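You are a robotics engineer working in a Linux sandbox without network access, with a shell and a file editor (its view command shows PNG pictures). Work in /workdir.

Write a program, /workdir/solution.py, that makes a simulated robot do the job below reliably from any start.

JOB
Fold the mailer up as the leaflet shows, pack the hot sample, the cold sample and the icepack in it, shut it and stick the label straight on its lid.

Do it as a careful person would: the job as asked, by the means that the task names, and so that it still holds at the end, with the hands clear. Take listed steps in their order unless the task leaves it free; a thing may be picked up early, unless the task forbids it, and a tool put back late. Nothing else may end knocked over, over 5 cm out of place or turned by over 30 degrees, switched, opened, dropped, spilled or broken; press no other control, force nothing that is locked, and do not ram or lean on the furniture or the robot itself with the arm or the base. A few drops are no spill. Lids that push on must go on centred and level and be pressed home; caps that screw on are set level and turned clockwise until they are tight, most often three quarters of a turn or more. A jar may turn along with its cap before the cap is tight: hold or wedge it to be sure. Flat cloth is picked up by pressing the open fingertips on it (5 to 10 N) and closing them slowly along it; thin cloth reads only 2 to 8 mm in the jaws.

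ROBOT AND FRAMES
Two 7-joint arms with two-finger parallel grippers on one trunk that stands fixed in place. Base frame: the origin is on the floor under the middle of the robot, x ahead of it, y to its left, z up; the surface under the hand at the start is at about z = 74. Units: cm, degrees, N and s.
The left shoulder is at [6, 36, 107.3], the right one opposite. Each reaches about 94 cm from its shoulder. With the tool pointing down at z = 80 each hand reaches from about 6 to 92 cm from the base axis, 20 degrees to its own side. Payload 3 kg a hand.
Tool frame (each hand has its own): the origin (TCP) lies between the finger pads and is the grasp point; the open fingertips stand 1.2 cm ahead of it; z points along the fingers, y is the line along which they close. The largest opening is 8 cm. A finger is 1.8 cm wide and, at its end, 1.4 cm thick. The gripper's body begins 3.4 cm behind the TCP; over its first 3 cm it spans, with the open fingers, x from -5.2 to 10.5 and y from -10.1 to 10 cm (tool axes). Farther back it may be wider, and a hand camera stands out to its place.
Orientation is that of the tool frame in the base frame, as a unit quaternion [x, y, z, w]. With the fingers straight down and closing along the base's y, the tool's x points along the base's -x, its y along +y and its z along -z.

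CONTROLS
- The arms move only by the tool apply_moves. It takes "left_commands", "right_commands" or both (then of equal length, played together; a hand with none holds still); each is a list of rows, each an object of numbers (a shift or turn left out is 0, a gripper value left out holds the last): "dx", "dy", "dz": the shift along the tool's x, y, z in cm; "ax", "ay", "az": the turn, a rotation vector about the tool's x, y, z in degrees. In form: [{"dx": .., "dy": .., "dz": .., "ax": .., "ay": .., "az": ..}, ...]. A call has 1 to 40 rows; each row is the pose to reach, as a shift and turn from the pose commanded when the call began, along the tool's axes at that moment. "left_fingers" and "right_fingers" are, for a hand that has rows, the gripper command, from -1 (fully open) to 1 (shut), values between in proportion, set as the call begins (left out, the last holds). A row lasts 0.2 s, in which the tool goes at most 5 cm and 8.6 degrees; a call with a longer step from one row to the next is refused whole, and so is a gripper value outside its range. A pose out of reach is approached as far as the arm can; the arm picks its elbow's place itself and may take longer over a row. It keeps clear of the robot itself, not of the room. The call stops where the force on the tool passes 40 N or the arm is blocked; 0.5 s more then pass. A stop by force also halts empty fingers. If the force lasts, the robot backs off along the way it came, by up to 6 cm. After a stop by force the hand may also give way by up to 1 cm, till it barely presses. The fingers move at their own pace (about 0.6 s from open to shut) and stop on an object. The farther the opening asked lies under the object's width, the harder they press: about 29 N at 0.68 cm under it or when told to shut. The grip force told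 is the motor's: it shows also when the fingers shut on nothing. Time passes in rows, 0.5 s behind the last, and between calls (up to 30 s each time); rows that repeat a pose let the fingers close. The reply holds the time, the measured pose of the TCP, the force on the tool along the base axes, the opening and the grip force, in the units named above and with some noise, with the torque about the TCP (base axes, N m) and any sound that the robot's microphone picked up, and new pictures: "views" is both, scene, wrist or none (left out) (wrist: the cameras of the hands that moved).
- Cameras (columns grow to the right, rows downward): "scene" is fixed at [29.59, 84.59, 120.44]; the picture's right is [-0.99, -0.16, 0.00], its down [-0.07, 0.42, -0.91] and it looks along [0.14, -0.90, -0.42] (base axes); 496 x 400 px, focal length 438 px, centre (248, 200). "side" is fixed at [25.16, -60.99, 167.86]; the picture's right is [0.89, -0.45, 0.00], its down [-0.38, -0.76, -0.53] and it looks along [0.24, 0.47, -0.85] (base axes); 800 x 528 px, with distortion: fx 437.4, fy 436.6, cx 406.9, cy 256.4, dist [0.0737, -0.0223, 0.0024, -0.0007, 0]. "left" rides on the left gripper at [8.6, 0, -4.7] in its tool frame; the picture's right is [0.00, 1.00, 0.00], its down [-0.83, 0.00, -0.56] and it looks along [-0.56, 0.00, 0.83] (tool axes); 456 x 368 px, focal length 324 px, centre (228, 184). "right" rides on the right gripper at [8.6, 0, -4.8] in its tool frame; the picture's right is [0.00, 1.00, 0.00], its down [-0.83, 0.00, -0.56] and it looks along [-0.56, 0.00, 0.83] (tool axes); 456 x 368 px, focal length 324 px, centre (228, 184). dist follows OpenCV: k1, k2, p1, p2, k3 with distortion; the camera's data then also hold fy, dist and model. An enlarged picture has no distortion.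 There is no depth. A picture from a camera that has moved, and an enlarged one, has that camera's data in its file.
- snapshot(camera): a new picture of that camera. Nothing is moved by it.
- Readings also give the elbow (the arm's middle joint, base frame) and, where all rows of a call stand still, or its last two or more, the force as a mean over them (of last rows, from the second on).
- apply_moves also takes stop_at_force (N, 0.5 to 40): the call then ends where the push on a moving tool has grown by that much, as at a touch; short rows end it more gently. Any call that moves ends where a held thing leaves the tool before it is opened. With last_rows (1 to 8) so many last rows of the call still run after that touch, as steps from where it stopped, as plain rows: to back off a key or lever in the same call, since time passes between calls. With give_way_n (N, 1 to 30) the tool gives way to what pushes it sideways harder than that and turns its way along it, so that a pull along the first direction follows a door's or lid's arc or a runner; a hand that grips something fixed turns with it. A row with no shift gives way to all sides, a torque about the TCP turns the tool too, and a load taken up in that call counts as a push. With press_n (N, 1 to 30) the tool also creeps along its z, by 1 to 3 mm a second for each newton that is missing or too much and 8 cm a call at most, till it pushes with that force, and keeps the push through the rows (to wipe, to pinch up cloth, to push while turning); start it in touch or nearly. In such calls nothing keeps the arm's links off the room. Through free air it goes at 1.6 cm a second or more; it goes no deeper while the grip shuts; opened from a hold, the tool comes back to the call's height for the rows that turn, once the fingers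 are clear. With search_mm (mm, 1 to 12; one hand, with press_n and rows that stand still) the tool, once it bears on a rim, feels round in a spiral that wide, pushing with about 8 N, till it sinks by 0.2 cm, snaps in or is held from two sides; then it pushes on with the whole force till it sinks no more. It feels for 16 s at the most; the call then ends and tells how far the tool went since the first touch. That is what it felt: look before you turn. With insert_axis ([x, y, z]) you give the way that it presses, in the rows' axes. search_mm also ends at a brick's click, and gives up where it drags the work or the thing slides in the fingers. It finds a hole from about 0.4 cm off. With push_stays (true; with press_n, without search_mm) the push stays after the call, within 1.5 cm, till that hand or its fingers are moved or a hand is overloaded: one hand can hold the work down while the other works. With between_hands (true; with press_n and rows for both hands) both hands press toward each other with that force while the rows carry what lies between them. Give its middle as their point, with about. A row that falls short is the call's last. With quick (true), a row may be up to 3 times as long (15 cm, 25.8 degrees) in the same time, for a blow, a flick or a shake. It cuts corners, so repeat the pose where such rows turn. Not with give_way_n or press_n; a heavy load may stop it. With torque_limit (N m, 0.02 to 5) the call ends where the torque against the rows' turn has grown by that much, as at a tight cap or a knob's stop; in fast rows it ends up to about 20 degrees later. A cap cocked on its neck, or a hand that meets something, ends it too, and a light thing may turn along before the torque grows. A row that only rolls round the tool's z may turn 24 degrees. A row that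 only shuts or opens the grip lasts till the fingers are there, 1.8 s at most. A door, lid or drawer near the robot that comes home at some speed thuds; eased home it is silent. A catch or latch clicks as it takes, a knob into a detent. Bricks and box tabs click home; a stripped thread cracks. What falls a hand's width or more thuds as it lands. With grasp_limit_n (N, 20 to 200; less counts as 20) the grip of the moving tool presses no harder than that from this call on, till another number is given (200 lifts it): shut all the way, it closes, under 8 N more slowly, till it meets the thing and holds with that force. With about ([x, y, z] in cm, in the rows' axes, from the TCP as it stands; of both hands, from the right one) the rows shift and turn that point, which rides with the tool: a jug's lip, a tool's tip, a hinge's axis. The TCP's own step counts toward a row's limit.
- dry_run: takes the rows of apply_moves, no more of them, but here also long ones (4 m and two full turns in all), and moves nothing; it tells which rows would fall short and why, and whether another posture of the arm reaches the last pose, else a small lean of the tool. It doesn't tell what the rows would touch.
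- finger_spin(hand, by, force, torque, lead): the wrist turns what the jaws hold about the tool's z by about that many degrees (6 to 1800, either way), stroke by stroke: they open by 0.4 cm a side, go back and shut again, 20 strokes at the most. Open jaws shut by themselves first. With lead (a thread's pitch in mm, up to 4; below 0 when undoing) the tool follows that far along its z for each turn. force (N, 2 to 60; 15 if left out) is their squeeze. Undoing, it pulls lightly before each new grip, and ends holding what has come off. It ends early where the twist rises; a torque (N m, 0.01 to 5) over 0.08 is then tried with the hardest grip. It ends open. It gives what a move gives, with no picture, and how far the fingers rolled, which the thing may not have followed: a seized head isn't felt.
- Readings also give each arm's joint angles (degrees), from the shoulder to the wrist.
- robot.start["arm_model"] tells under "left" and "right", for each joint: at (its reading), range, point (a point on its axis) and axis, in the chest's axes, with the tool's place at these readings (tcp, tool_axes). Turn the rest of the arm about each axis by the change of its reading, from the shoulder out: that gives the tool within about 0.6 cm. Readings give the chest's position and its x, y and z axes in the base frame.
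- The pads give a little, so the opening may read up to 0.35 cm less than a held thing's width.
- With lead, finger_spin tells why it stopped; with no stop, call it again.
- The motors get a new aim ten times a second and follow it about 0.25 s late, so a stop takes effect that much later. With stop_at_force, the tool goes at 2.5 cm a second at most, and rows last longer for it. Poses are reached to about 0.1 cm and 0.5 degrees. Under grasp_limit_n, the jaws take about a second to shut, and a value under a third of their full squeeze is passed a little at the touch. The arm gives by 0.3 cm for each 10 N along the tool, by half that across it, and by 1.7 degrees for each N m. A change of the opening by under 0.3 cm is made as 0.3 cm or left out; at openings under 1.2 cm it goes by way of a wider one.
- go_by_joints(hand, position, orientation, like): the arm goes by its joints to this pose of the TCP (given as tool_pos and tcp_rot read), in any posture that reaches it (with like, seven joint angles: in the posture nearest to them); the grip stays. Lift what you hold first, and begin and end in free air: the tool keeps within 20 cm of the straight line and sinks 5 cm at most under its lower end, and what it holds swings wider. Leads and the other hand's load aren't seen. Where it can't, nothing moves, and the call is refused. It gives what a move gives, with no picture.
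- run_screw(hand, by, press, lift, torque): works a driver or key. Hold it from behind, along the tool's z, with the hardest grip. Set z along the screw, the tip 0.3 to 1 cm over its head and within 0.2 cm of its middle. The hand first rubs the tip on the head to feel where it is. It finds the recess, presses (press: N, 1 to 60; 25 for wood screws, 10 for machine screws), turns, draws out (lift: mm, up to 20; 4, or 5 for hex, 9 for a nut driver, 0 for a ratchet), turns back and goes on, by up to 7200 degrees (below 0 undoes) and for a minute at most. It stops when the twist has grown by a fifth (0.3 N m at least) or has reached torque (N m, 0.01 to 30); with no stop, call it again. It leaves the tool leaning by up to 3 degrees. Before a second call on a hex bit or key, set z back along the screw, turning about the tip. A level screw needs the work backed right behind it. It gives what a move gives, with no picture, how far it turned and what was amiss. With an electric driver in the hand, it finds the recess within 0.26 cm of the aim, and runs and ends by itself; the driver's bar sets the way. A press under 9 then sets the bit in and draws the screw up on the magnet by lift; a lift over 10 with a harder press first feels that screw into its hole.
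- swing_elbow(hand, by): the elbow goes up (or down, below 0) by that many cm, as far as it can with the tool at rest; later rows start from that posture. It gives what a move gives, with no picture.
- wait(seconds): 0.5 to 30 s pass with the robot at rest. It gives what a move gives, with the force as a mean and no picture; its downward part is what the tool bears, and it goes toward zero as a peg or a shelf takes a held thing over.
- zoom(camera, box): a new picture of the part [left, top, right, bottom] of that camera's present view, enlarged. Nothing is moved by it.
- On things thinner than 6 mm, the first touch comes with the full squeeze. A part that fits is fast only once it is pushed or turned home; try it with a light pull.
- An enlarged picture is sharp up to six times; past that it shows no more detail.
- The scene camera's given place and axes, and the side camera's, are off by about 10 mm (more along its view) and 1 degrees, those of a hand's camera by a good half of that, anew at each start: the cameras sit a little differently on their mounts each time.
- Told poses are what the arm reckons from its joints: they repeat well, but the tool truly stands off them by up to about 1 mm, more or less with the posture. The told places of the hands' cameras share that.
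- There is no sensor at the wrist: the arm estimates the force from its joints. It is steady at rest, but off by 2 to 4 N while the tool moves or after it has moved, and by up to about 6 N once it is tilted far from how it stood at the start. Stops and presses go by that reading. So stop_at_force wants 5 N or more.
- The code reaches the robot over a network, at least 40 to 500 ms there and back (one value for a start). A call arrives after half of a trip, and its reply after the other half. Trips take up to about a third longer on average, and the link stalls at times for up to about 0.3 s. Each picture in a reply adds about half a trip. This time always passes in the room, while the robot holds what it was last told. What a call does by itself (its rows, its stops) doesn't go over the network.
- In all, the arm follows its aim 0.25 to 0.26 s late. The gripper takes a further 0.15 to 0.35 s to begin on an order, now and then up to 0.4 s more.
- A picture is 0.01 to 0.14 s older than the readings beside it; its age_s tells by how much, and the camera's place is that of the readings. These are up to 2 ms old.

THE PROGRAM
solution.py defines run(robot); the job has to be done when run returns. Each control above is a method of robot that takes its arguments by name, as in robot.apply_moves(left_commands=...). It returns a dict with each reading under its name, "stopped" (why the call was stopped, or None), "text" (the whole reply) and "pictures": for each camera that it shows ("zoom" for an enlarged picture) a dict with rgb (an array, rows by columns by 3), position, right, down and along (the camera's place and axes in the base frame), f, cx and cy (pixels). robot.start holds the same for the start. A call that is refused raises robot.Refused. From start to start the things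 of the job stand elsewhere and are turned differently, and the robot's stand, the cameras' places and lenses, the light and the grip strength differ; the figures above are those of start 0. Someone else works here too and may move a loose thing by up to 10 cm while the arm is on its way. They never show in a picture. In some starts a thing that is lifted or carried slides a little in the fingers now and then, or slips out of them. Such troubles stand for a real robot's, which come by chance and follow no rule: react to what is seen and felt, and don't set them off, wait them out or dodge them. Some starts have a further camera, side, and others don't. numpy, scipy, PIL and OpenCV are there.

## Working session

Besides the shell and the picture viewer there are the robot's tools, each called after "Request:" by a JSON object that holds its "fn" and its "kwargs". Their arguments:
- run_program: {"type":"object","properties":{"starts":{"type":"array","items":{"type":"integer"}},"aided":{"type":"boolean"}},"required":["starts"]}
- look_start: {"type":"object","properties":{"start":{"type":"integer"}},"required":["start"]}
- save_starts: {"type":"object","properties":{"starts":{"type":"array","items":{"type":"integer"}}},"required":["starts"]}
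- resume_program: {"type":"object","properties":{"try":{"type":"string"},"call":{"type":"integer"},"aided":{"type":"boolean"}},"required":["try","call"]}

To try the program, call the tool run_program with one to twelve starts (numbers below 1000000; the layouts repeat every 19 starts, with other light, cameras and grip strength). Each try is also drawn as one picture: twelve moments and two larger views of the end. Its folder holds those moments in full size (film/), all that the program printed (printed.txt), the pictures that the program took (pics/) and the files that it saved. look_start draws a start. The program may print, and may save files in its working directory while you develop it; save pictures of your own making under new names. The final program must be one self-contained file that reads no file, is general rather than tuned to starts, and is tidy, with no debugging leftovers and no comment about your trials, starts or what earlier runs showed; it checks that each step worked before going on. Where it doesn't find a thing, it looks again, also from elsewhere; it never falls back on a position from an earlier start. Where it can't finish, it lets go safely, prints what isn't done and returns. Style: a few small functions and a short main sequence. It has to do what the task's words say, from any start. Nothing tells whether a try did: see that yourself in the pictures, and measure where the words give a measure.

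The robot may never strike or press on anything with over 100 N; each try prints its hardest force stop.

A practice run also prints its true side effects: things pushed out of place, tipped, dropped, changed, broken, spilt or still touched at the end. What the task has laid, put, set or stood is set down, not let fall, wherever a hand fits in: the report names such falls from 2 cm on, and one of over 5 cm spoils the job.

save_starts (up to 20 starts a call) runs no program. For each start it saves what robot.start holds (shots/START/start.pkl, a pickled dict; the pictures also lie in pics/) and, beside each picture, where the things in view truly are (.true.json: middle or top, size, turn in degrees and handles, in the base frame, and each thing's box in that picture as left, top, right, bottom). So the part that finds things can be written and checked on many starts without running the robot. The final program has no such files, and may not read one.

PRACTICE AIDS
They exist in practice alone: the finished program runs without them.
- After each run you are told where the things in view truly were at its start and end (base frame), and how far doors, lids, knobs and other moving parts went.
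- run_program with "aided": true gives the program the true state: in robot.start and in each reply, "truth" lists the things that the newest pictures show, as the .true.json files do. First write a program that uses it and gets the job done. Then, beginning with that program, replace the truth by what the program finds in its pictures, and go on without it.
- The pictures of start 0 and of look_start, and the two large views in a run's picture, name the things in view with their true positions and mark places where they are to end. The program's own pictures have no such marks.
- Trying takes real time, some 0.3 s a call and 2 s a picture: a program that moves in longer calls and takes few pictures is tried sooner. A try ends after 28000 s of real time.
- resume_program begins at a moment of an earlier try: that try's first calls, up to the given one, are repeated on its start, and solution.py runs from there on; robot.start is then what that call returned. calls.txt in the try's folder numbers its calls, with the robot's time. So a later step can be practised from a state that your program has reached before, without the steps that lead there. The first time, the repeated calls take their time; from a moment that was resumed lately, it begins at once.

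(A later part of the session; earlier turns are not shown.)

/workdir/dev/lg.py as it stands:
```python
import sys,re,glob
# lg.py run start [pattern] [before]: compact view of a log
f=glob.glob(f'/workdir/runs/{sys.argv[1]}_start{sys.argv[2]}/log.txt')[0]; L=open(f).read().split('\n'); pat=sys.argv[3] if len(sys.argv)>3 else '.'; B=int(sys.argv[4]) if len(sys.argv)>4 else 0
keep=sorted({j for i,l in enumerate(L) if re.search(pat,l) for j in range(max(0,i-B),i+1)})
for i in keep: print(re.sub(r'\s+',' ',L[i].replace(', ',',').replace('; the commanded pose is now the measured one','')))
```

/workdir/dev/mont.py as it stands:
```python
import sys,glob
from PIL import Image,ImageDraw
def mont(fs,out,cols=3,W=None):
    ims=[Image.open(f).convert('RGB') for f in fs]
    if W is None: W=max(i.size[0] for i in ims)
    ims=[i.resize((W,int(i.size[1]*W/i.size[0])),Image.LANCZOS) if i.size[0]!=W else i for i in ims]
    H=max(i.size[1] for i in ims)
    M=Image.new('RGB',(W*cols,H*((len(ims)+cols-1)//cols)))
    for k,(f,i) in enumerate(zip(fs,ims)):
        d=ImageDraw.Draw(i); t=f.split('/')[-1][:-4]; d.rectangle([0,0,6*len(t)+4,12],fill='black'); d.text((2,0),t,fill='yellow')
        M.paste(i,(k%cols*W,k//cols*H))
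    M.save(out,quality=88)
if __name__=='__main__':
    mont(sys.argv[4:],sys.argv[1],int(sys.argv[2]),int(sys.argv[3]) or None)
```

Request:
{"fn": "run_program", "kwargs": {"starts": [16,0,12,4,1], "aided": true}}

```text
start 16: the program ran to its end; ended at 456 s after 258 calls; force stops 0; side effects: none; picture: runs/096_start16/film.png
truly, at the start (base frame, cm): mailer middle [38.5, -7.3, 74.1], turned -88.0 degrees; hot sample middle [56.5, 29.9, 75.2], turned 12.0 degrees; mailer inside top [38.9, -7.3, 74.3], turned -88.0 degrees; cold sample middle [54.6, 37.1, 75.2], turned 15.0 degrees; icepack middle [52.7, 44.4, 75.2], turned 18.0 degrees; label middle [46.2, -41.2, 81.5], turned -115.0 degrees; sample box leaflet middle [80.9, -15.8, 87.3], turned -105.0 degrees; sample tray middle [54.6, 37.1, 74.4], turned 15.0 degrees; mailer tuck flap middle [65.0, -6.6, 74.1], turned to -0.0 degrees (shut 90.0, open 0.0); mailer right lid wing middle [56.8, -18.4, 74.1], turned to 0.0 degrees (shut 90.0, open 0.0); mailer lid middle [56.4, -6.8, 74.1], turned to -0.0 degrees (shut 90.0, open 0.0); mailer right back ear middle [47.8, -19.7, 74.1], turned to 0.0 degrees (shut 90.0, open 0.0); mailer left inner wall middle [38.0, 13.1, 74.1], turned to 0.0 degrees (shut 90.0, open 0.0); mailer back wall middle [47.6, -7.1, 74.1], turned to -0.0 degrees (shut 90.0, open 0.0); mailer left wall top middle [38.1, 9.7, 74.1], turned to 0.0 degrees (shut 90.0, open 0.0); mailer left back ear middle [47.1, 5.5, 74.1], turned to 0.0 degrees (shut 90.0, open 0.0)
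truly, at the end (base frame, cm): label middle [46.3, -0.7, 80.4], turned -79.0 degrees; mailer left wall top middle [46.2, 10.6, 80.5], turned to 85.1 degrees (shut 90.0, open 0.0); mailer right wall top middle [46.9, -9.4, 80.5], turned to 83.4 degrees (shut 90.0, open 0.0); mailer left outer wall middle [46.2, 11.0, 77.3], turned to 89.6 degrees (shut 90.0, open 0.0); mailer right outer wall middle [46.9, -9.7, 77.3], turned to 89.6 degrees (shut 90.0, open 0.0); mailer left lid wing middle [46.3, 9.4, 77.9], turned to 101.3 degrees (shut 90.0, open 0.0); mailer left inner wall middle [46.2, 10.3, 77.4], turned to 94.2 degrees (shut 90.0, open 0.0); mailer right lid wing middle [46.9, -8.1, 77.9], turned to 101.3 degrees (shut 90.0, open 0.0); mailer right inner wall middle [46.9, -9.0, 77.4], turned to 95.9 degrees (shut 90.0, open 0.0); label feeder middle [49.2, -42.6, 77.7], turned -115.0 degrees; mailer lid middle [46.6, 0.6, 80.2], turned to 91.4 degrees (shut 90.0, open 0.0); sample tray middle [54.9, 36.4, 74.4], turned 15.0 degrees; mailer front wall middle [40.6, 0.4, 77.3], turned to 89.3 degrees (shut 90.0, open 0.0); mailer tuck flap middle [40.9, 0.5, 77.2], turned to 88.1 degrees (shut 90.0, open 0.0); mailer back wall middle [52.4, 0.8, 77.3], turned to 90.9 degrees (shut 90.0, open 0.0)
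truly, parts that move: mailer tuck flap turns from 90 (shut) to 0 (open) degrees: -0 at the start, -0.2 to 118 on the way, 88.1 at the end; mailer right lid wing turns from 90 (shut) to 0 (open) degrees: 0 at the start, -0.5 to 172 on the way, 101.3 at the end; mailer lid turns from 90 (shut) to 0 (open) degrees: -0 at the start, -39.8 to 91.5 on the way, 91.4 at the end; mailer right back ear turns from 90 (shut) to 0 (open) degrees: 0 at the start, 0 to 142.9 on the way, 89.5 at the end; mailer left inner wall turns from 90 (shut) to 0 (open) degrees: 0 at the start, 0 to 104.6 on the way, 94.2 at the end; mailer back wall turns from 90 (shut) to 0 (open) degrees: -0 at the start, -0 to 138.2 on the way, 90.9 at the end; mailer left wall top turns from 90 (shut) to 0 (open) degrees: 0 at the start, 0 to 99.4 on the way, 85.1 at the end; mailer left back ear turns from 90 (shut) to 0 (open) degrees: 0 at the start, -0.3 to 152.8 on the way, 89.5 at the end
FAILED press the label on Trouble('the label does not lie straight on the lid')

start 0: the program ran to its end; ended at 31 s after 19 calls; force stops 1, the hardest at 40 N; side effects: sample box front is still touched; sample box left front ear is still touched; picture: runs/096_start0/film.png
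truly, at the start (base frame, cm): mailer middle [39.8, -4.2, 74.1], turned -117.0 degrees; hot sample middle [46.4, 27.9, 75.2], turned 55.0 degrees; mailer inside top [40.1, -4.4, 74.3], turned -117.0 degrees; cold sample middle [40.1, 31.9, 75.2], turned 58.0 degrees; icepack middle [33.7, 35.8, 75.2], turned 61.0 degrees; label middle [46.7, -46.4, 81.5], turned -66.0 degrees; mailer lid middle [55.7, -12.5, 74.1], turned to -0.0 degrees (shut 90.0, open 0.0); mailer back wall middle [47.8, -8.4, 74.1], turned to -0.0 degrees (shut 90.0, open 0.0); mailer tuck flap middle [63.2, -16.4, 74.1], turned to -0.0 degrees (shut 90.0, open 0.0); mailer left lid wing middle [61.1, -2.3, 74.1], turned to 0.0 degrees (shut 90.0, open 0.0); mailer right lid wing middle [50.4, -22.7, 74.1], turned to 0.0 degrees (shut 90.0, open 0.0); mailer left back ear middle [53.5, 2.9, 74.1], turned to 0.0 degrees (shut 90.0, open 0.0); mailer right back ear middle [41.8, -19.5, 74.1], turned to 0.0 degrees (shut 90.0, open 0.0); sample tray middle [40.1, 31.9, 74.4], turned 58.0 degrees; mailer left inner wall middle [49.2, 13.9, 74.1], turned to 0.0 degrees (shut 90.0, open 0.0); mailer left wall top middle [47.6, 10.9, 74.1], turned to 0.0 degrees (shut 90.0, open 0.0)
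truly, at the end (base frame, cm): mailer middle [30.1, -5.0, 74.2], turned -75.0 degrees; hot sample middle [46.4, 27.9, 75.2], turned 55.0 degrees; mailer inside top [30.4, -4.9, 74.3], turned -75.0 degrees; cold sample middle [40.1, 31.9, 75.2], turned 58.0 degrees; icepack middle [33.7, 35.8, 75.2], turned 61.0 degrees; label middle [46.7, -46.4, 81.5], turned -66.0 degrees; mailer left lid wing middle [44.5, 10.7, 74.2], turned to 0.0 degrees (shut 90.0, open 0.0); mailer right lid wing middle [50.4, -11.5, 74.2], turned to 0.3 degrees (shut 90.0, open 0.0); mailer right back ear middle [41.9, -14.9, 74.2], turned to 0.3 degrees (shut 90.0, open 0.0); mailer left back ear middle [35.4, 9.5, 74.2], turned to 0.2 degrees (shut 90.0, open 0.0); mailer lid middle [47.4, -0.4, 74.1], turned to 0.0 degrees (shut 90.0, open 0.0); mailer right outer wall middle [33.5, -18.1, 74.2], turned to 0.0 degrees (shut 90.0, open 0.0); mailer tuck flap middle [55.6, 1.8, 74.2], turned to 0.0 degrees (shut 90.0, open 0.0); mailer right wall top middle [34.4, -21.4, 74.2], turned to 0.1 degrees (shut 90.0, open 0.0); mailer back wall middle [38.8, -2.7, 74.2], turned to -0.0 degrees (shut 90.0, open 0.0); mailer right inner wall middle [35.3, -24.8, 74.2], turned to 0.0 degrees (shut 90.0, open 0.0)
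truly, parts that move: mailer lid turns from 90 (shut) to 0 (open) degrees: -0 at the start, -0 to -0 on the way, 0 at the end; mailer back wall turns from 90 (shut) to 0 (open) degrees: -0 at the start, -0 to -0 on the way, -0 at the end; mailer tuck flap turns from 90 (shut) to 0 (open) degrees: -0 at the start, -0 to -0 on the way, 0 at the end; mailer left lid wing turns from 90 (shut) to 0 (open) degrees: 0 at the start, 0 to 0 on the way, 0 at the end; mailer right lid wing turns from 90 (shut) to 0 (open) degrees: 0 at the start, 0 to 0.3 on the way, 0.3 at the end; mailer left back ear turns from 90 (shut) to 0 (open) degrees: 0 at the start, 0 to 0.2 on the way, 0.2 at the end; mailer right back ear turns from 90 (shut) to 0 (open) degrees: 0 at the start, 0 to 0.3 on the way, 0.3 at the end; mailer left inner wall turns from 90 (shut) to 0 (open) degrees: 0 at the start, 0 to 0 on the way, 0 at the end
FAILED fold up the front and back walls Trouble('stopped in row 19 (right hand): the force on the tool passed its limit at 40 N (the readings are from after the stop); the commanded pose is

start 12: the program ran to its end; ended at 472 s after 260 calls; force stops 0; side effects: none; picture: runs/096_start12/film.png
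truly, at the start (base frame, cm): mailer middle [52.4, -16.1, 74.1], turned -83.0 degrees; hot sample middle [49.0, 26.9, 75.2], turned -117.0 degrees; mailer inside top [52.8, -16.0, 74.3], turned -83.0 degrees; cold sample middle [55.9, 23.8, 75.2], turned -114.0 degrees; icepack middle [62.7, 20.6, 75.2], turned -111.0 degrees; label middle [58.8, -52.1, 81.5], turned -65.0 degrees; sample tray middle [55.9, 23.8, 74.4], turned -114.0 degrees; mailer right wall top middle [54.4, -33.0, 74.1], turned to 0.0 degrees (shut 90.0, open 0.0); mailer right outer wall middle [54.0, -29.5, 74.1], turned to -0.0 degrees (shut 90.0, open 0.0); mailer right inner wall middle [54.8, -36.4, 74.1], turned to 0.0 degrees (shut 90.0, open 0.0); mailer right front ear middle [45.0, -29.6, 74.1], turned to -0.0 degrees (shut 90.0, open 0.0); mailer right back ear middle [62.7, -27.6, 74.1], turned to 0.0 degrees (shut 90.0, open 0.0); mailer left inner wall middle [50.1, 4.2, 74.1], turned to 0.0 degrees (shut 90.0, open 0.0); label feeder middle [61.8, -50.7, 77.7], turned -65.0 degrees; mailer left back ear middle [59.9, -2.5, 74.1], turned to 0.0 degrees (shut 90.0, open 0.0); mailer left wall top middle [50.5, 0.8, 74.1], turned to 0.0 degrees (shut 90.0, open 0.0)
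truly, at the end (base frame, cm): label middle [46.6, -3.7, 80.4], turned -91.0 degrees; mailer left wall top middle [46.9, 8.0, 80.5], turned to 83.2 degrees (shut 90.0, open 0.0); mailer right wall top middle [46.5, -12.0, 80.5], turned to 83.3 degrees (shut 90.0, open 0.0); mailer left outer wall middle [46.9, 8.3, 77.3], turned to 89.6 degrees (shut 90.0, open 0.0); mailer left lid wing middle [46.9, 6.7, 77.9], turned to 101.4 degrees (shut 90.0, open 0.0); mailer right outer wall middle [46.5, -12.4, 77.3], turned to 89.6 degrees (shut 90.0, open 0.0); mailer left inner wall middle [46.9, 7.6, 77.4], turned to 96.1 degrees (shut 90.0, open 0.0); mailer right lid wing middle [46.6, -10.8, 77.9], turned to 101.3 degrees (shut 90.0, open 0.0); mailer right inner wall middle [46.5, -11.6, 77.4], turned to 96.0 degrees (shut 90.0, open 0.0); sample tray middle [55.8, 23.8, 74.4], turned -114.0 degrees; mailer lid middle [46.8, -2.0, 80.2], turned to 91.4 degrees (shut 90.0, open 0.0); mailer front wall middle [40.8, -1.9, 77.3], turned to 89.3 degrees (shut 90.0, open 0.0); mailer tuck flap middle [41.1, -1.9, 77.2], turned to 88.2 degrees (shut 90.0, open 0.0); mailer back wall middle [52.6, -2.1, 77.3], turned to 90.9 degrees (shut 90.0, open 0.0); label feeder middle [61.8, -50.7, 77.7], turned -65.0 degrees
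truly, parts that move: mailer right wall top turns from 90 (shut) to 0 (open) degrees: 0 at the start, 0 to 98.5 on the way, 83.3 at the end; mailer right outer wall turns from 90 (shut) to 0 (open) degrees: -0 at the start, -0.4 to 90.4 on the way, 89.6 at the end; mailer right inner wall turns from 90 (shut) to 0 (open) degrees: 0 at the start, 0 to 107.3 on the way, 96 at the end; mailer right front ear turns from 90 (shut) to 0 (open) degrees: -0 at the start, -0 to 153.2 on the way, 89.5 at the end; mailer right back ear turns from 90 (shut) to 0 (open) degrees: 0 at the start, 0 to 142.8 on the way, 89.5 at the end; mailer left inner wall turns from 90 (shut) to 0 (open) degrees: 0 at the start, 0 to 105 on the way, 96.1 at the end; mailer left back ear turns from 90 (shut) to 0 (open) degrees: 0 at the start, -0.5 to 154.1 on the way, 89.5 at the end; mailer left wall top turns from 90 (shut) to 0 (open) degrees: 0 at the start, 0 to 99.6 on the way, 83.2 at the end

start 4: the program ran to its end; ended at 29 s after 18 calls; force stops 1, the hardest at 40 N; side effects: none; picture: runs/096_start4/film.png
truly, at the start (base frame, cm): mailer middle [41.0, 8.3, 74.1], turned -61.0 degrees; hot sample middle [43.3, 41.9, 75.2], turned -109.0 degrees; mailer inside top [41.4, 8.5, 74.3], turned -61.0 degrees; cold sample middle [50.5, 39.8, 75.2], turned -106.0 degrees; icepack middle [57.7, 37.7, 75.2], turned -103.0 degrees; label middle [46.3, -32.1, 81.5], turned -100.0 degrees; mailer right wall top middle [49.2, -6.6, 74.1], turned to 0.0 degrees (shut 90.0, open 0.0); mailer right outer wall middle [47.5, -3.5, 74.1], turned to -0.0 degrees (shut 90.0, open 0.0); mailer right inner wall middle [50.8, -9.6, 74.1], turned to 0.0 degrees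 (shut 90.0, open 0.0); mailer right front ear middle [39.3, -7.0, 74.1], turned to -0.0 degrees (shut 90.0, open 0.0); mailer right back ear middle [54.9, 1.5, 74.1], turned to 0.0 degrees (shut 90.0, open 0.0); mailer front wall middle [33.1, 4.0, 74.1], turned to 0.0 degrees (shut 90.0, open 0.0); mailer back wall middle [49.0, 12.7, 74.1], turned to -0.0 degrees (shut 90.0, open 0.0); mailer right lid wing middle [62.4, 6.8, 74.1], turned to 0.0 degrees (shut 90.0, open 0.0); sample tray middle [50.5, 39.8, 74.4], turned -106.0 degrees; label feeder middle [49.5, -32.6, 77.7], turned -100.0 degrees
truly, at the end (base frame, cm): mailer middle [41.2, 8.2, 74.1], turned -62.0 degrees; hot sample middle [43.3, 41.9, 75.2], turned -109.0 degrees; mailer inside top [41.6, 8.4, 74.3], turned -62.0 degrees; cold sample middle [50.5, 39.8, 75.2], turned -106.0 degrees; icepack middle [57.7, 37.7, 75.2], turned -103.0 degrees; label middle [46.3, -32.1, 81.5], turned -100.0 degrees; mailer left back ear middle [43.3, 23.5, 74.2], turned to 0.0 degrees (shut 90.0, open 0.0); mailer right back ear middle [55.0, 1.2, 74.2], turned to 0.0 degrees (shut 90.0, open 0.0); mailer right lid wing middle [62.5, 6.3, 74.2], turned to 0.0 degrees (shut 90.0, open 0.0); mailer left lid wing middle [51.9, 26.8, 74.2], turned to 0.0 degrees (shut 90.0, open 0.0); mailer left outer wall middle [35.0, 20.2, 74.2], turned to 0.0 degrees (shut 90.0, open 0.0); mailer left wall top middle [33.4, 23.3, 74.2], turned to 0.0 degrees (shut 90.0, open 0.0); mailer right outer wall middle [47.5, -3.7, 74.2], turned to 0.0 degrees (shut 90.0, open 0.0); sample tray middle [50.5, 39.8, 74.4], turned -106.0 degrees; mailer right wall top middle [49.1, -6.8, 74.2], turned to -0.0 degrees (shut 90.0, open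 0.0); mailer left inner wall middle [31.8, 26.3, 74.2], turned to 0.0 degrees (shut 90.0, open 0.0)
truly, parts that move: mailer right wall top turns from 90 (shut) to 0 (open) degrees: 0 at the start, 0 to 0 on the way, -0 at the end; mailer right outer wall turns from 90 (shut) to 0 (open) degrees: -0 at the start, -0 to -0 on the way, 0 at the end; mailer right inner wall turns from 90 (shut) to 0 (open) degrees: 0 at the start, 0 to 0 on the way, -0 at the end; mailer right front ear turns from 90 (shut) to 0 (open) degrees: -0 at the start, -0 to -0 on the way, -0 at the end; mailer right back ear turns from 90 (shut) to 0 (open) degrees: 0 at the start, 0 to 0 on the way, 0 at the end; mailer front wall turns from 90 (shut) to 0 (open) degrees: 0 at the start, 0 to 0 on the way, 0 at the end; mailer back wall turns from 90 (shut) to 0 (open) degrees: -0 at the start, -0 to -0 on the way, -0 at the end; mailer right lid wing turns from 90 (shut) to 0 (open) degrees: 0 at the start, 0 to 0 on the way, 0 at the end
FAILED fold up the front and back walls Trouble('stopped in row 4 (left hand): the force on the tool passed its limit at 40 N (the readings are from after the stop); the commanded pose is no

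start 1: the program ran to its end; ended at 85 s after 53 calls; force stops 1, the hardest at 40 N; side effects: none; picture: runs/096_start1/film.png
truly, at the start (base frame, cm): mailer middle [55.2, 0.8, 74.1], turned -144.0 degrees; hot sample middle [47.3, 24.8, 75.2], turned -53.0 degrees; mailer inside top [55.5, 0.5, 74.3], turned -144.0 degrees; cold sample middle [53.1, 29.5, 75.2], turned -50.0 degrees; icepack middle [58.8, 34.3, 75.2], turned -47.0 degrees; label middle [56.6, -38.3, 81.5], turned -110.0 degrees; mailer tuck flap middle [70.7, -20.7, 74.1], turned to -0.0 degrees (shut 90.0, open 0.0); mailer lid middle [65.7, -13.7, 74.1], turned to -0.0 degrees (shut 90.0, open 0.0); mailer right lid wing middle [56.4, -20.5, 74.1], turned to 0.0 degrees (shut 90.0, open 0.0); label feeder middle [59.8, -39.4, 77.7], turned -110.0 degrees; mailer back wall middle [60.5, -6.5, 74.1], turned to -0.0 degrees (shut 90.0, open 0.0); mailer left lid wing middle [75.1, -7.1, 74.1], turned to 0.0 degrees (shut 90.0, open 0.0); mailer right back ear middle [50.2, -13.8, 74.1], turned to 0.0 degrees (shut 90.0, open 0.0); sample tray middle [53.1, 29.5, 74.4], turned -50.0 degrees; mailer left back ear middle [70.7, 1.0, 74.1], turned to 0.0 degrees (shut 90.0, open 0.0); mailer left front ear middle [60.2, 15.4, 74.1], turned to -0.0 degrees (shut 90.0, open 0.0)
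truly, at the end (base frame, cm): mailer middle [43.4, -5.9, 74.2], turned -93.0 degrees; hot sample middle [44.1, 27.6, 75.2], turned -65.0 degrees; mailer inside top [43.8, -5.9, 74.3], turned -93.0 degrees; cold sample middle [50.7, 31.2, 75.2], turned -62.0 degrees; icepack middle [57.3, 34.7, 75.2], turned -59.0 degrees; label middle [56.6, -38.3, 81.5], turned -110.0 degrees; mailer left back ear middle [53.0, 6.2, 74.2], turned to 0.5 degrees (shut 90.0, open 0.0); mailer left lid wing middle [62.0, 4.6, 74.2], turned to -0.0 degrees (shut 90.0, open 0.0); mailer right back ear middle [51.7, -19.0, 74.2], turned to 0.4 degrees (shut 90.0, open 0.0); mailer right lid wing middle [60.8, -18.4, 74.2], turned to 0.0 degrees (shut 90.0, open 0.0); mailer left outer wall middle [44.2, 7.6, 74.2], turned to 0.0 degrees (shut 90.0, open 0.0); mailer left wall top middle [44.3, 11.0, 74.2], turned to 0.1 degrees (shut 90.0, open 0.0); mailer right outer wall middle [42.7, -19.4, 74.2], turned to 0.4 degrees (shut 90.0, open 0.0); mailer right wall top middle [42.5, -22.9, 74.2], turned to 0.6 degrees (shut 90.0, open 0.0); mailer back wall middle [52.5, -6.4, 74.2], turned to -0.2 degrees (shut 90.0, open 0.0); mailer lid middle [61.4, -6.9, 74.2], turned to 0.0 degrees (shut 90.0, open 0.0)
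truly, parts that move: mailer tuck flap turns from 90 (shut) to 0 (open) degrees: -0 at the start, -0 to 2.8 on the way, 0.1 at the end; mailer lid turns from 90 (shut) to 0 (open) degrees: -0 at the start, -0.1 to 5.2 on the way, 0 at the end; mailer right lid wing turns from 90 (shut) to 0 (open) degrees: 0 at the start, 0 to 0.1 on the way, 0 at the end; mailer back wall turns from 90 (shut) to 0 (open) degrees: -0 at the start, -0.5 to 8.1 on the way, -0.2 at the end; mailer left lid wing turns from 90 (shut) to 0 (open) degrees: 0 at the start, 0 to 0.1 on the way, -0 at the end; mailer right back ear turns from 90 (shut) to 0 (open) degrees: 0 at the start, 0 to 0.4 on the way, 0.4 at the end; mailer left back ear turns from 90 (shut) to 0 (open) degrees: 0 at the start, 0 to 0.5 on the way, 0.5 at the end; mailer left front ear turns from 90 (shut) to 0 (open) degrees: -0 at the start, -0.2 to -0 on the way, -0.1 at the end
missed fold up the front and back walls the fingers did not get hold of the card
missed fold up the front and back walls the fingers did not get hold of the card
FAILED fold up the front and back walls Trouble('stopped in row 4 (left hand): the force on the tool passed its limit at 40 N (the readings are from after the stop); the commanded pose is no
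```

```bash
cd /workdir; for s in 0 4 1; do echo == $s; python3 dev/lg.py 096 $s | sed -E 's/ q\[[^]]*\] e-?[0-9]+//g; s/raise_walls:[0-9]+//; s/square_up:[0-9]+//' | cut -c1-190; done
```

```text
== 0
 2 t=2.5 survey:483 L* F[0,0,0] o8.01 R* F[-1,1,0] o8.01 
 find mailer [ 39.4 -3.26 -27. ] 0.92 err[-0.4 0.94 0. ]
 5 t=7.0 slanted_views:475 survey:488 L* F[0,-1,-1] o8.01 R* F[1,0,1] o8.01 
 fit [ 39.74 -4.23 -27.32] 0.93 err[-0.06 -0.03 -0.32]
STEP 0 find the mailer call=7 t=7.0 box[0.1 0. 0.1] 0.3 tilt0 (np.float64(23.5),np.float64(39.7),np.float64(-4.2))
 10 t=14.6 shove:552  L* F[0,0,1] o0.0 R* F[0,0,1] o0.0 box[0.1 0. 0.1] 0.3 tilt0 
 11 t=16.3 shove:553  L* F[0,0,0] o0.0 R* F[2,-1,0] o0.0 box[0.1 0. 0.1] 0.3 tilt0 
 14 t=19.1 shove:555  L* F[0,0,1] o0.0 R* F[1,0,-1] o0.0 box[0.1 0. 0.1] 0.3 tilt0 
 15 t=23.7 shove:556  L* F[-2,1,0] o0.0 R* F[0,-1,3] o0.0 box[-5. 2.9 0.2] 25.3 tilt0 !!['stopped in row 19 (right hand): the force on the tool passed its limit at 40 N (the readings are fro
FAILED fold up the front and back walls Trouble('stopped in row 19 (right hand): the force on the tool passed its limit at 40 N (the readings are from after the stop)') 
STEP 1 fold up the front and back walls call=15 t=23.7 box[-5. 2.8 0.2] 25.3 tilt0 (np.float64(23.5),np.float64(39.7),np.float64(-4.2))
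 18 t=28.0 withdraw:234 L* F[-1,-1,-1] o1.5 R F[0,-1,0] o0.0 box[-5.2 2.8 0.2] 25.3 tilt0 
 19 t=31.3 withdraw:234 L F[-1,-1,-1] o1.5 R* F[0,0,-1] o1.5 box[-9.6 -0.8 0.2] 42.3 tilt0 
== 4
 2 t=3.4 survey:483 L* F[-2,1,-1] o8.01 R* F[2,0,0] o8.01 
 find mailer [41.45 8.81 29. ] 0.96 err[0.45 0.51 0. ]
 5 t=8.6 slanted_views:475 survey:488 L* F[0,1,-2] o8.01 R* F[2,2,-1] o8.01 
 fit [41. 8.2 28.77] 0.93 err[-0. -0.1 -0.23]
STEP 0 find the mailer call=7 t=8.6 box[0. 0.1 0.1] 0.2 tilt0 (np.float64(23.5),np.float64(41.0),np.float64(8.2))
 10 t=16.2 shove:552  L* F[-1,0,0] o0.0 R* F[1,1,0] o0.0 box[0. 0.1 0.1] 0.2 tilt0 
 11 t=17.9 shove:553  L* F[0,0,-1] o0.0 R* F[2,0,0] o0.0 box[0. 0.1 0.1] 0.2 tilt0 
 14 t=20.9 shove:555  L* F[0,0,0] o1.01 R* F[2,0,0] o0.0 box[0. 0.1 0.1] 0.2 tilt0 !!['stopped in row 4 (left hand): the force on the tool passed its limit at 40 N (the readings are from aft
FAILED fold up the front and back walls Trouble('stopped in row 4 (left hand): the force on the tool passed its limit at 40 N (the readings are from after the stop)') 
STEP 1 fold up the front and back walls call=14 t=20.9 box[0. 0.1 0.1] 0.2 tilt0 (np.float64(23.5),np.float64(41.0),np.float64(8.2))
 17 t=25.1 withdraw:234 L* F[-2,1,0] o2.48 R F[2,-1,0] o0.0 box[0.3 0. 0.2] -0.8 tilt0 
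 18 t=28.4 withdraw:234 L F[-1,1,0] o2.48 R* F[2,1,-2] o1.5 box[0.2 0. 0.1] -0.8 tilt0 
== 1
 2 t=2.2 survey:483 L* F[1,-2,-2] o8.02 R* F[1,-1,0] o8.02 
 find mailer [ 54.6 0.48 -54. ] 0.82 err[-0.6 -0.32 0. ]
 5 t=5.4 slanted_views:475 survey:488 L* F[0,0,0] o8.02 R* F[1,-1,0] o8.02 
 fit [ 55.33 0.75 -54.44] 0.8 err[ 0.13 -0.05 -0.44]
STEP 0 find the mailer call=7 t=5.4 box[-0.1 0. 0.1] 0.4 tilt0 (np.float64(33.5),np.float64(55.3),np.float64(0.8))
 10 t=11.0 shove:552  L* F[0,-1,-1] o0.0 R* F[2,-1,0] o0.0 box[-0.1 0. 0.1] 0.4 tilt0 
 11 t=12.4 shove:553  L* F[1,0,1] o0.0 R* F[2,-1,-1] o0.0 box[-0.1 0. 0.1] 0.4 tilt0 
 14 t=14.1 shove:555  L* F[0,-1,3] o0.0 R* F[1,0,0] o0.0 box[-0.1 0. 0.1] 0.4 tilt0 
 15 t=20.3 shove:556  L* F[-3,1,5] o0.0 R* F[2,0,0] o0.0 box[-12.9 -6.7 0.2] 53.4 tilt0 
 16 t=21.5 shove:557  L* F[-1,-1,-1] o0.0 R* F[1,0,0] o0.0 box[-12.9 -6.7 0.2] 53.4 tilt0 
 17 t=26.1 slanted_views:475 locate_blank:496 L* F[0,0,-1] o8.02 R* F[2,0,-1] o8.02 box[-0.3 1.1 0.2] -1.0 tilt0 
 find mailer [42.34 -6.16 -1. ] 0.96 err[-0.06 -0.26 0. ]
 fit [42.49 -5.99 -1.16] 0.79 err[ 0.09 -0.09 -0.16]
 20 t=29.4 pinch_front_wall:586  L* F[-1,-1,2] o8.02 R* F[1,-3,-1] o0.0 box[-0.1 0.1 0.2] 0.2 tilt0 
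 23 t=31.8 pinch_front_wall:589  L F[-1,0,2] o8.02 R* F[1,0,8] o0.0 box[0. 0.1 0.2] 0.2 tilt0 
 24 t=33.2 pinch_front_wall:590  L* F[-1,0,2] o8.02 R F[1,1,8] o0.0 box[ 0. -0. 0.2] 0.2 tilt0 
 25 t=38.2 pinch_front_wall:591  L* F[-2,0,2] o8.02 R F[5,-2,8] o0.0 B=2 lid=3 tuck=3 box[0.4 0.1 2.1] 0.2 tilt8 
 26 t=40.4 pinch:211 pinch_front_wall:593 L* F[-1,-1,3] o0.72 R F[4,-2,8] o0.0 B=8 F=15 lid=5 tuck=2 box[0.5 0.1 2.7] 0.2 tilt15 
MISSED fold up the front and back walls the fingers did not get hold of the card
 27 t=42.8 withdraw:234 L* F[-2,0,3] o2.2 R F[4,-3,8] o0.0 box[0.2 0.2 0.2] 0.2 tilt0 
 28 t=46.2 withdraw:234 L F[-2,0,3] o2.2 R* F[2,-3,-2] o1.48 box[0.2 0.2 0.2] 0.2 tilt0 
 29 t=48.4 slanted_views:475 locate_blank:496 L* F[-1,0,0] o8.02 R* F[1,-1,-1] o8.02 box[0.2 0.2 0.2] 0.2 tilt0 
 find mailer [42.85 -5.99 -2.16] 0.96 err[ 0.15 -0.19 -1.16]
 fit [42.78 -5.89 -1.56] 0.79 err[ 0.08 -0.09 -0.56]
 32 t=51.7 pinch_front_wall:586  L* F[-1,0,2] o8.02 R* F[1,-4,0] o0.0 box[-0.1 0.1 0.2] 0.6 tilt0 
 35 t=54.0 pinch_front_wall:589  L F[-1,0,2] o8.02 R* F[-2,-5,9] o0.0 box[-0.1 0.1 0.2] 0.6 tilt0 
 36 t=55.4 pinch_front_wall:590  L* F[-2,1,3] o8.02 R F[-2,-5,9] o0.0 box[-0.1 0.1 0.2] 0.6 tilt0 
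 37 t=60.2 pinch_front_wall:591  L* F[-8,2,4] o8.02 R F[5,-3,6] o0.0 B=4 lid=4 box[0.2 0.1 1.7] -0.4 tilt9 
 38 t=62.2 pinch:211 pinch_front_wall:593 L* F[0,0,3] o0.72 R F[4,-3,7] o0.0 B=8 F=15 lid=5 box[0.8 0.2 2.5] -0.4 tilt14 
MISSED fold up the front and back walls the fingers did not get hold of the card
 39 t=64.7 withdraw:234 L* F[-4,-1,1] o2.24 R F[4,-4,7] o0.0 F=2 box[0.5 0.2 0.2] -0.4 tilt0 
 40 t=68.1 withdraw:234 L F[-4,1,2] o2.24 R* F[1,-3,-1] o1.48 F=2 box[0.5 0.2 0.2] -0.4 tilt0 
 41 t=70.2 slanted_views:475 locate_blank:496 L* F[0,0,1] o7.98 R* F[2,0,0] o7.98 box[0.5 0.2 0.2] -0.4 tilt0 
 find mailer [43.14 -5.89 -1.56] 0.96 err[-0.16 -0.19 0.44]
 fit [43.36 -5.81 -2.26] 0.8 err[ 0.06 -0.11 -0.26]
 44 t=74.8 shove:552  L* F[-2,-1,1] o0.0 R* F[0,0,-1] o0.0 box[-0.1 0.1 0.2] 0.3 tilt0 
 45 t=76.0 shove:553  L* F[0,-1,1] o0.0 R* F[2,-1,-1] o0.0 box[-0.1 0.1 0.2] 0.3 tilt0 
 48 t=77.7 shove:555  L* F[-2,0,6] o0.0 R* F[1,0,0] o0.0 box[-0.1 0.1 0.2] 0.3 tilt0 
 49 t=79.0 shove:556  L* F[-1,0,0] o0.0 R* F[2,0,0] o0.0 box[-0.1 -0.1 0.2] -0.7 tilt0 !!['stopped in row 4 (left hand): the force on the tool passed its limit at 40 N (the readings are from
FAILED fold up the front and back walls Trouble('stopped in row 4 (left hand): the force on the tool passed its limit at 40 N (the readings are from after the stop)') 
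STEP 1 fold up the front and back walls call=49 t=79.0 box[-0.1 -0.1 0.2] -0.7 tilt0 (np.float64(33.5),np.float64(43.4),np.float64(-5.8))
 52 t=82.3 withdraw:234 L* F[-1,1,0] o1.48 R F[2,-1,0] o0.0 box[ 0. -0.2 0.2] -0.7 tilt0 
 53 t=85.1 withdraw:234 L F[-1,0,-1] o1.48 R* F[2,0,-1] o1.48 box[ 0. -0.1 0.2] -0.7 tilt0 
```

```bash
cd /workdir; grep -n -i -B1 -A22 "def .*\(slide\|drag\|shove\|square\)" dev/steps.py | cut -c1-200 | head -70; ls runs/096_start4/pics; python3 dev/mont.py /tmp/a.jpg 3 456 $(ls runs/096_start4/pics/*_{left,right}.png | sort | tail -2) $(ls runs/096_start4/pics/*_scene.png | tail -1) $(ls runs/096_start0/pics/*_{left,right}.png | sort | tail -2) $(ls runs/096_start0/pics/*_scene.png | tail -1)
```

```text
84-    Q=rot(m.v,-deg); c=m.p(-5.9,0,0.14); return (c+Q@(pose[0]-c),Q@pose[1])
85:def tipped(m,phi,slide=0):
86-    k=M(m.o,m.ang); Q=rot(m.v,phi); c=m.p(5.9,0,0.14)
87-    k.o=c+Q@(m.o-c)+slide*m.u; k.R=Q@m.R; k.u,k.v,k.w=k.R.T
88-    return k
89-HOLD={1:(6.6,5.0,30),-1:(6.6,5.0,30)}
90-def holding(k,s,tf=90,press=0):
91-    V,D,L=HOLD[s]
92-    p,R=tilted(k,(k.p(-5.9,s*V,D),tool(k,s,90,L)),90-tf); return (p-press*Z,R)
93-def leaning(k,s,out,back): return rot(k.u,-s*out)@tool(k,s,0,0,back)
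94-def post(k,s,to,tw,ti,r,U,back,w,gap=0,out=0):
95-    """inner finger against the outside of the inner wall, r from its hinge"""
96-    t=to+tw+ti; n=e2(t-90); R=leaning(k,s,out,back)
97-    q=np.array([0,0.14])+6.32*e2(to)+0.69*e2(to+tw)+r*e2(t)+(0.14+gap)*n
98-    side=np.clip(4*R.T@(s*n[0]*k.v+n[1]*k.w),-1,1)
99-    return at(k.p(U,s*(10.3+q[0]),q[1]),R,(-0.875*side[0],-s*(w/2+0.7)-0.7*side[1],1.2))
100-
101-def take(b,k,s,tf=90,AP=4.2):
102-    p,R=holding(k,s,tf)
103-    mv(b,s,[(p-AP*R[:,2],R)],grip(2.5)); ok(b)
104-    mv(b,s,[(p-1.5*R[:,2],R)],step=2); mv(b,s,[(p,R)],step=0.3); ok(b)
105-    mv(b,s,[(p,R)]*4,1,views='wrist'); P(b,k,s,'pinch')
106-    p,R=b.cmd[HAND[-s]]
107-    mv(b,-s,[(p,R)]*3,grip(2.5)); mv(b,-s,[(p-AP*R[:,2],R)])
--
139-
140:def shove(b,m,g):
141-    peg=lambda k,s,z:at(k.p(13.1,s*14.0,z),tool(k,s))
142-    both=lambda ks,z,**kw:(b.go(left=[peg(k,1,z) for k in ks],right=[peg(k,-1,z) for k in ks],**kw),ok(b))
143-    both([m],12,left_fingers=1,right_fingers=1); both([m],0.8); both([m],0.1,step=0.2)
144-    g0=M(g.p(-0.43,0,0),g.ang); g1=M(g.p(2,0,0),g.ang)
145-    both([between(m,g1,f) for f in np.linspace(0,1,9)[1:]]+[g0],0.1,step=1,turn=3,views='wrist'); P(b,g,1,'shoved')
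146-    both([g],0.1); both([g],12)
147-def crease_back(b,m,V=7,D=3.65):
148-    T=lambda l:tool(m,1,90,0,l); sy=np.sign(T(0)[:,1]@-m.u)
149-    pad=lambda u,z,l:at(m.p(u,V,z),T(l),(0,4*sy,-0.4))
150-    RH=tool(m,-1,90,23); hold=lambda z:at(m.p(26.5,-7,z),RH,(0.875,0,1.2))
151-    b.go(right=[hold(5),hold(0.9)],left=[(m.p(-8,V,12),T(0)),pad(-13.3,3,17)],right_fingers=1,left_fingers=-1); ok(b)
152-    mv(b,-1,[hold(-0.2)]*2,step=0.2); ok(b)
153-    mv(b,1,[pad(-12.7,0,17)],step=1); ok(b)
154-    mv(b,1,[pad(-12.1,0,17),pad(-11.9,0.6,22),pad(-11.7,1.6,31),pad(-11.4,3.4,44)],step=0.3,turn=3); ok(b)
155-    mv(b,1,[b.cmd['left']]*5,1,views='wrist'); P(b,m,1,'closed',(0,0,0))
156-    def sw(be):
157-        tf=np.interp(be,[0,30,60,100,140],[36,30,20,8,0]); tilt=np.interp(be,[0,15,100,130],[0,3,3,0]); du=np.interp(be,[120,150],[0,-2.5])
158-        s0,c0=sc(tilt); s1,c1=sc(be+tilt); s2,c2=sc(be+tilt+tf)
159-        return (m.p(12.2-6.3*c0-11.8*c1-D*c2+du,V,0.14+6.3*s0+11.8*s1+D*s2),T(90-be-tilt-tf))
160-    mv(b,1,[sw(t) for t in np.arange(15,111,5)]); ok(b)
161-    mv(b,-1,[hold(2),at(m.p(26.5,-27,12),RH)]); ok(b)
162-    mv(b,1,[sw(t) for t in (115,120,125,128,131,134,136,138,140,141,142,143,144,144)],views='wrist'); P(b,m,1,'swung',(0,0,0))
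000_left.json
000_left.png
000_right.json
000_right.png
000_scene.json
000_scene.png
000_side.json
000_side.png
001_side.json
001_side.png
003_left.json
003_left.png
004_right.json
004_right.png
007_left.json
007_left.png
008_right.json
008_right.png
009_scene.json
009_scene.png
010_side.json
010_side.png
014_left.json
014_left.png
015_right.json
015_right.png
017_scene.json
017_scene.png
018_side.json
018_side.png
```

View /tmp/a.jpg

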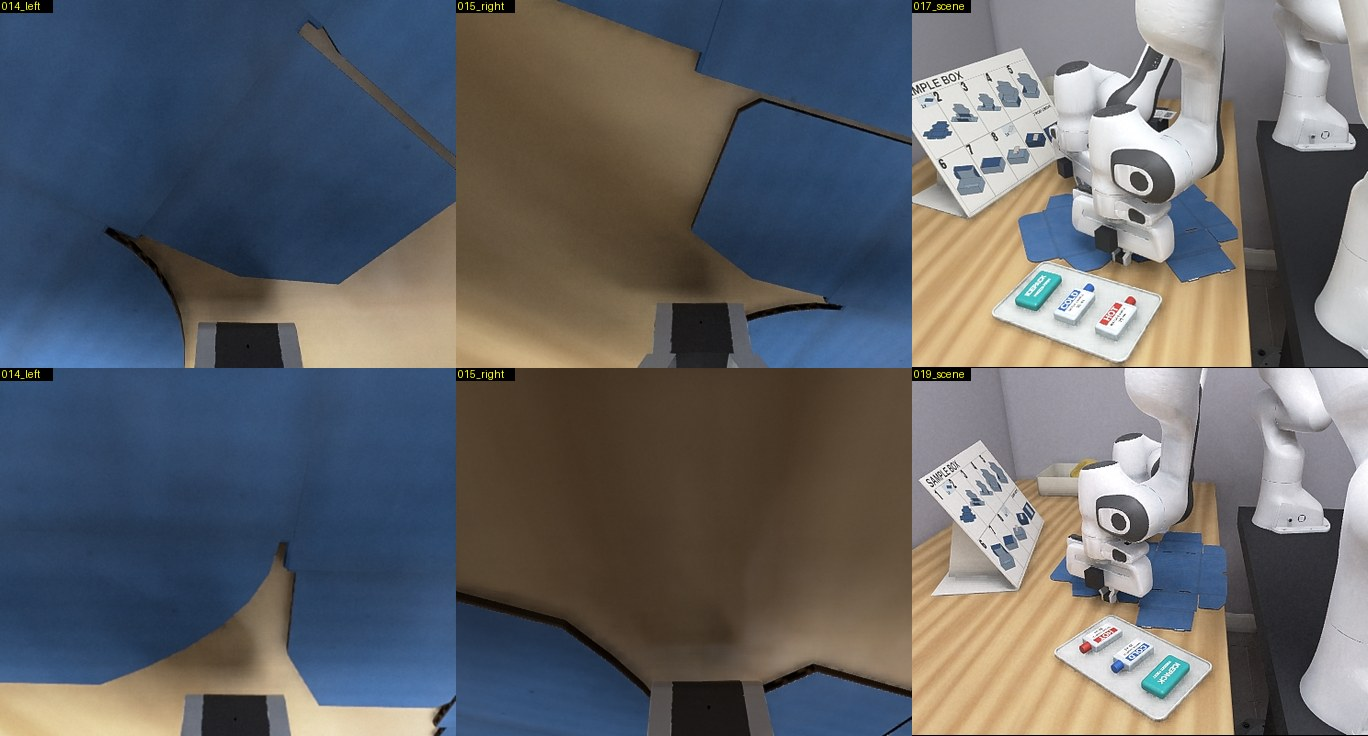

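```bash
cd /workdir; grep -l -i "drag\|shove\|peg" dev/e*.py | tr '\n' ' '; for f in $(grep -l -i "drag" dev/e*.py | head -3); do echo "--- $f"; cut -c1-220 $f | head -24; done; grep -l -i "drag\|slid" runs/*/printed.txt | head
```

```text
dev/e24.py dev/e58.py --- dev/e24.py
def now(b,cam='scene'):
    for c in (cam,'side'):
        r=b.r.snapshot(camera=c)
        if any(t['name']=='mailer' for t in r['truth']): return truthM(r)
def run(robot):
    b=Bot(robot); m=truthM(robot.start); XE=22.5
    b.go(left=[(np.array([40,38,100.]),b.cmd['left'][1])])
    g=M((XE+7.7,3),0)
    def Rd(m): return frame(-Z,x=-m.u)
    b.go(right=[at(m.p(3,0,8),Rd(m)),at(m.p(3,0,0.9),Rd(m))],right_fingers=-1)
    b.go(right=[at(m.p(3,0,0.08),Rd(m))]*2,step=0.2); rep(b,m,'right',(0,0,1.2),'press')
    b.go(right=[at(g.p(3,0,0.08),Rd(g))],step=1,turn=3); rep(b,g,'right',(0,0,1.2),'dragged')
    b.go(right=[at(g.p(3,0,10),Rd(g))])
    m=now(b); print('now',m.o,m.ang); show(b,'drag')
    V=-3.5
    R0=frame(-Z,x=-m.v)
    def pose(th,d=4.6,dz=0):
        t=np.radians(th); return (m.p(-5.9-d*np.cos(t),V,0.14+d*np.sin(t)+dz),rot(m.v,th-90)@R0)
    p,R=pose(35)
    b.go(right=[(m.p(-8,V,12),R0),(p-6*R[:,2]+2*Z,R),(p-3*R[:,2],R)],views='wrist'); P=lambda t:rep(b,m,'right',(0,0,0),t); P('pre')
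    b.go(right=[(p,R)],step=1,views='wrist'); P('in')
    if b.last['stopped']: return
    b.go(right=[(p,R)]*8,right_fingers=1,grasp_limit_n=20,views='wrist'); P('closed'); print(b.last['right_wrist_torque']); show(b,'closed')
    for th in (60,90):
runs/024_start0/printed.txt
runs/052_start16/printed.txt
runs/065_start16/printed.txt
runs/071_start16/printed.txt
runs/072_start16/printed.txt
runs/078_start16/printed.txt
```

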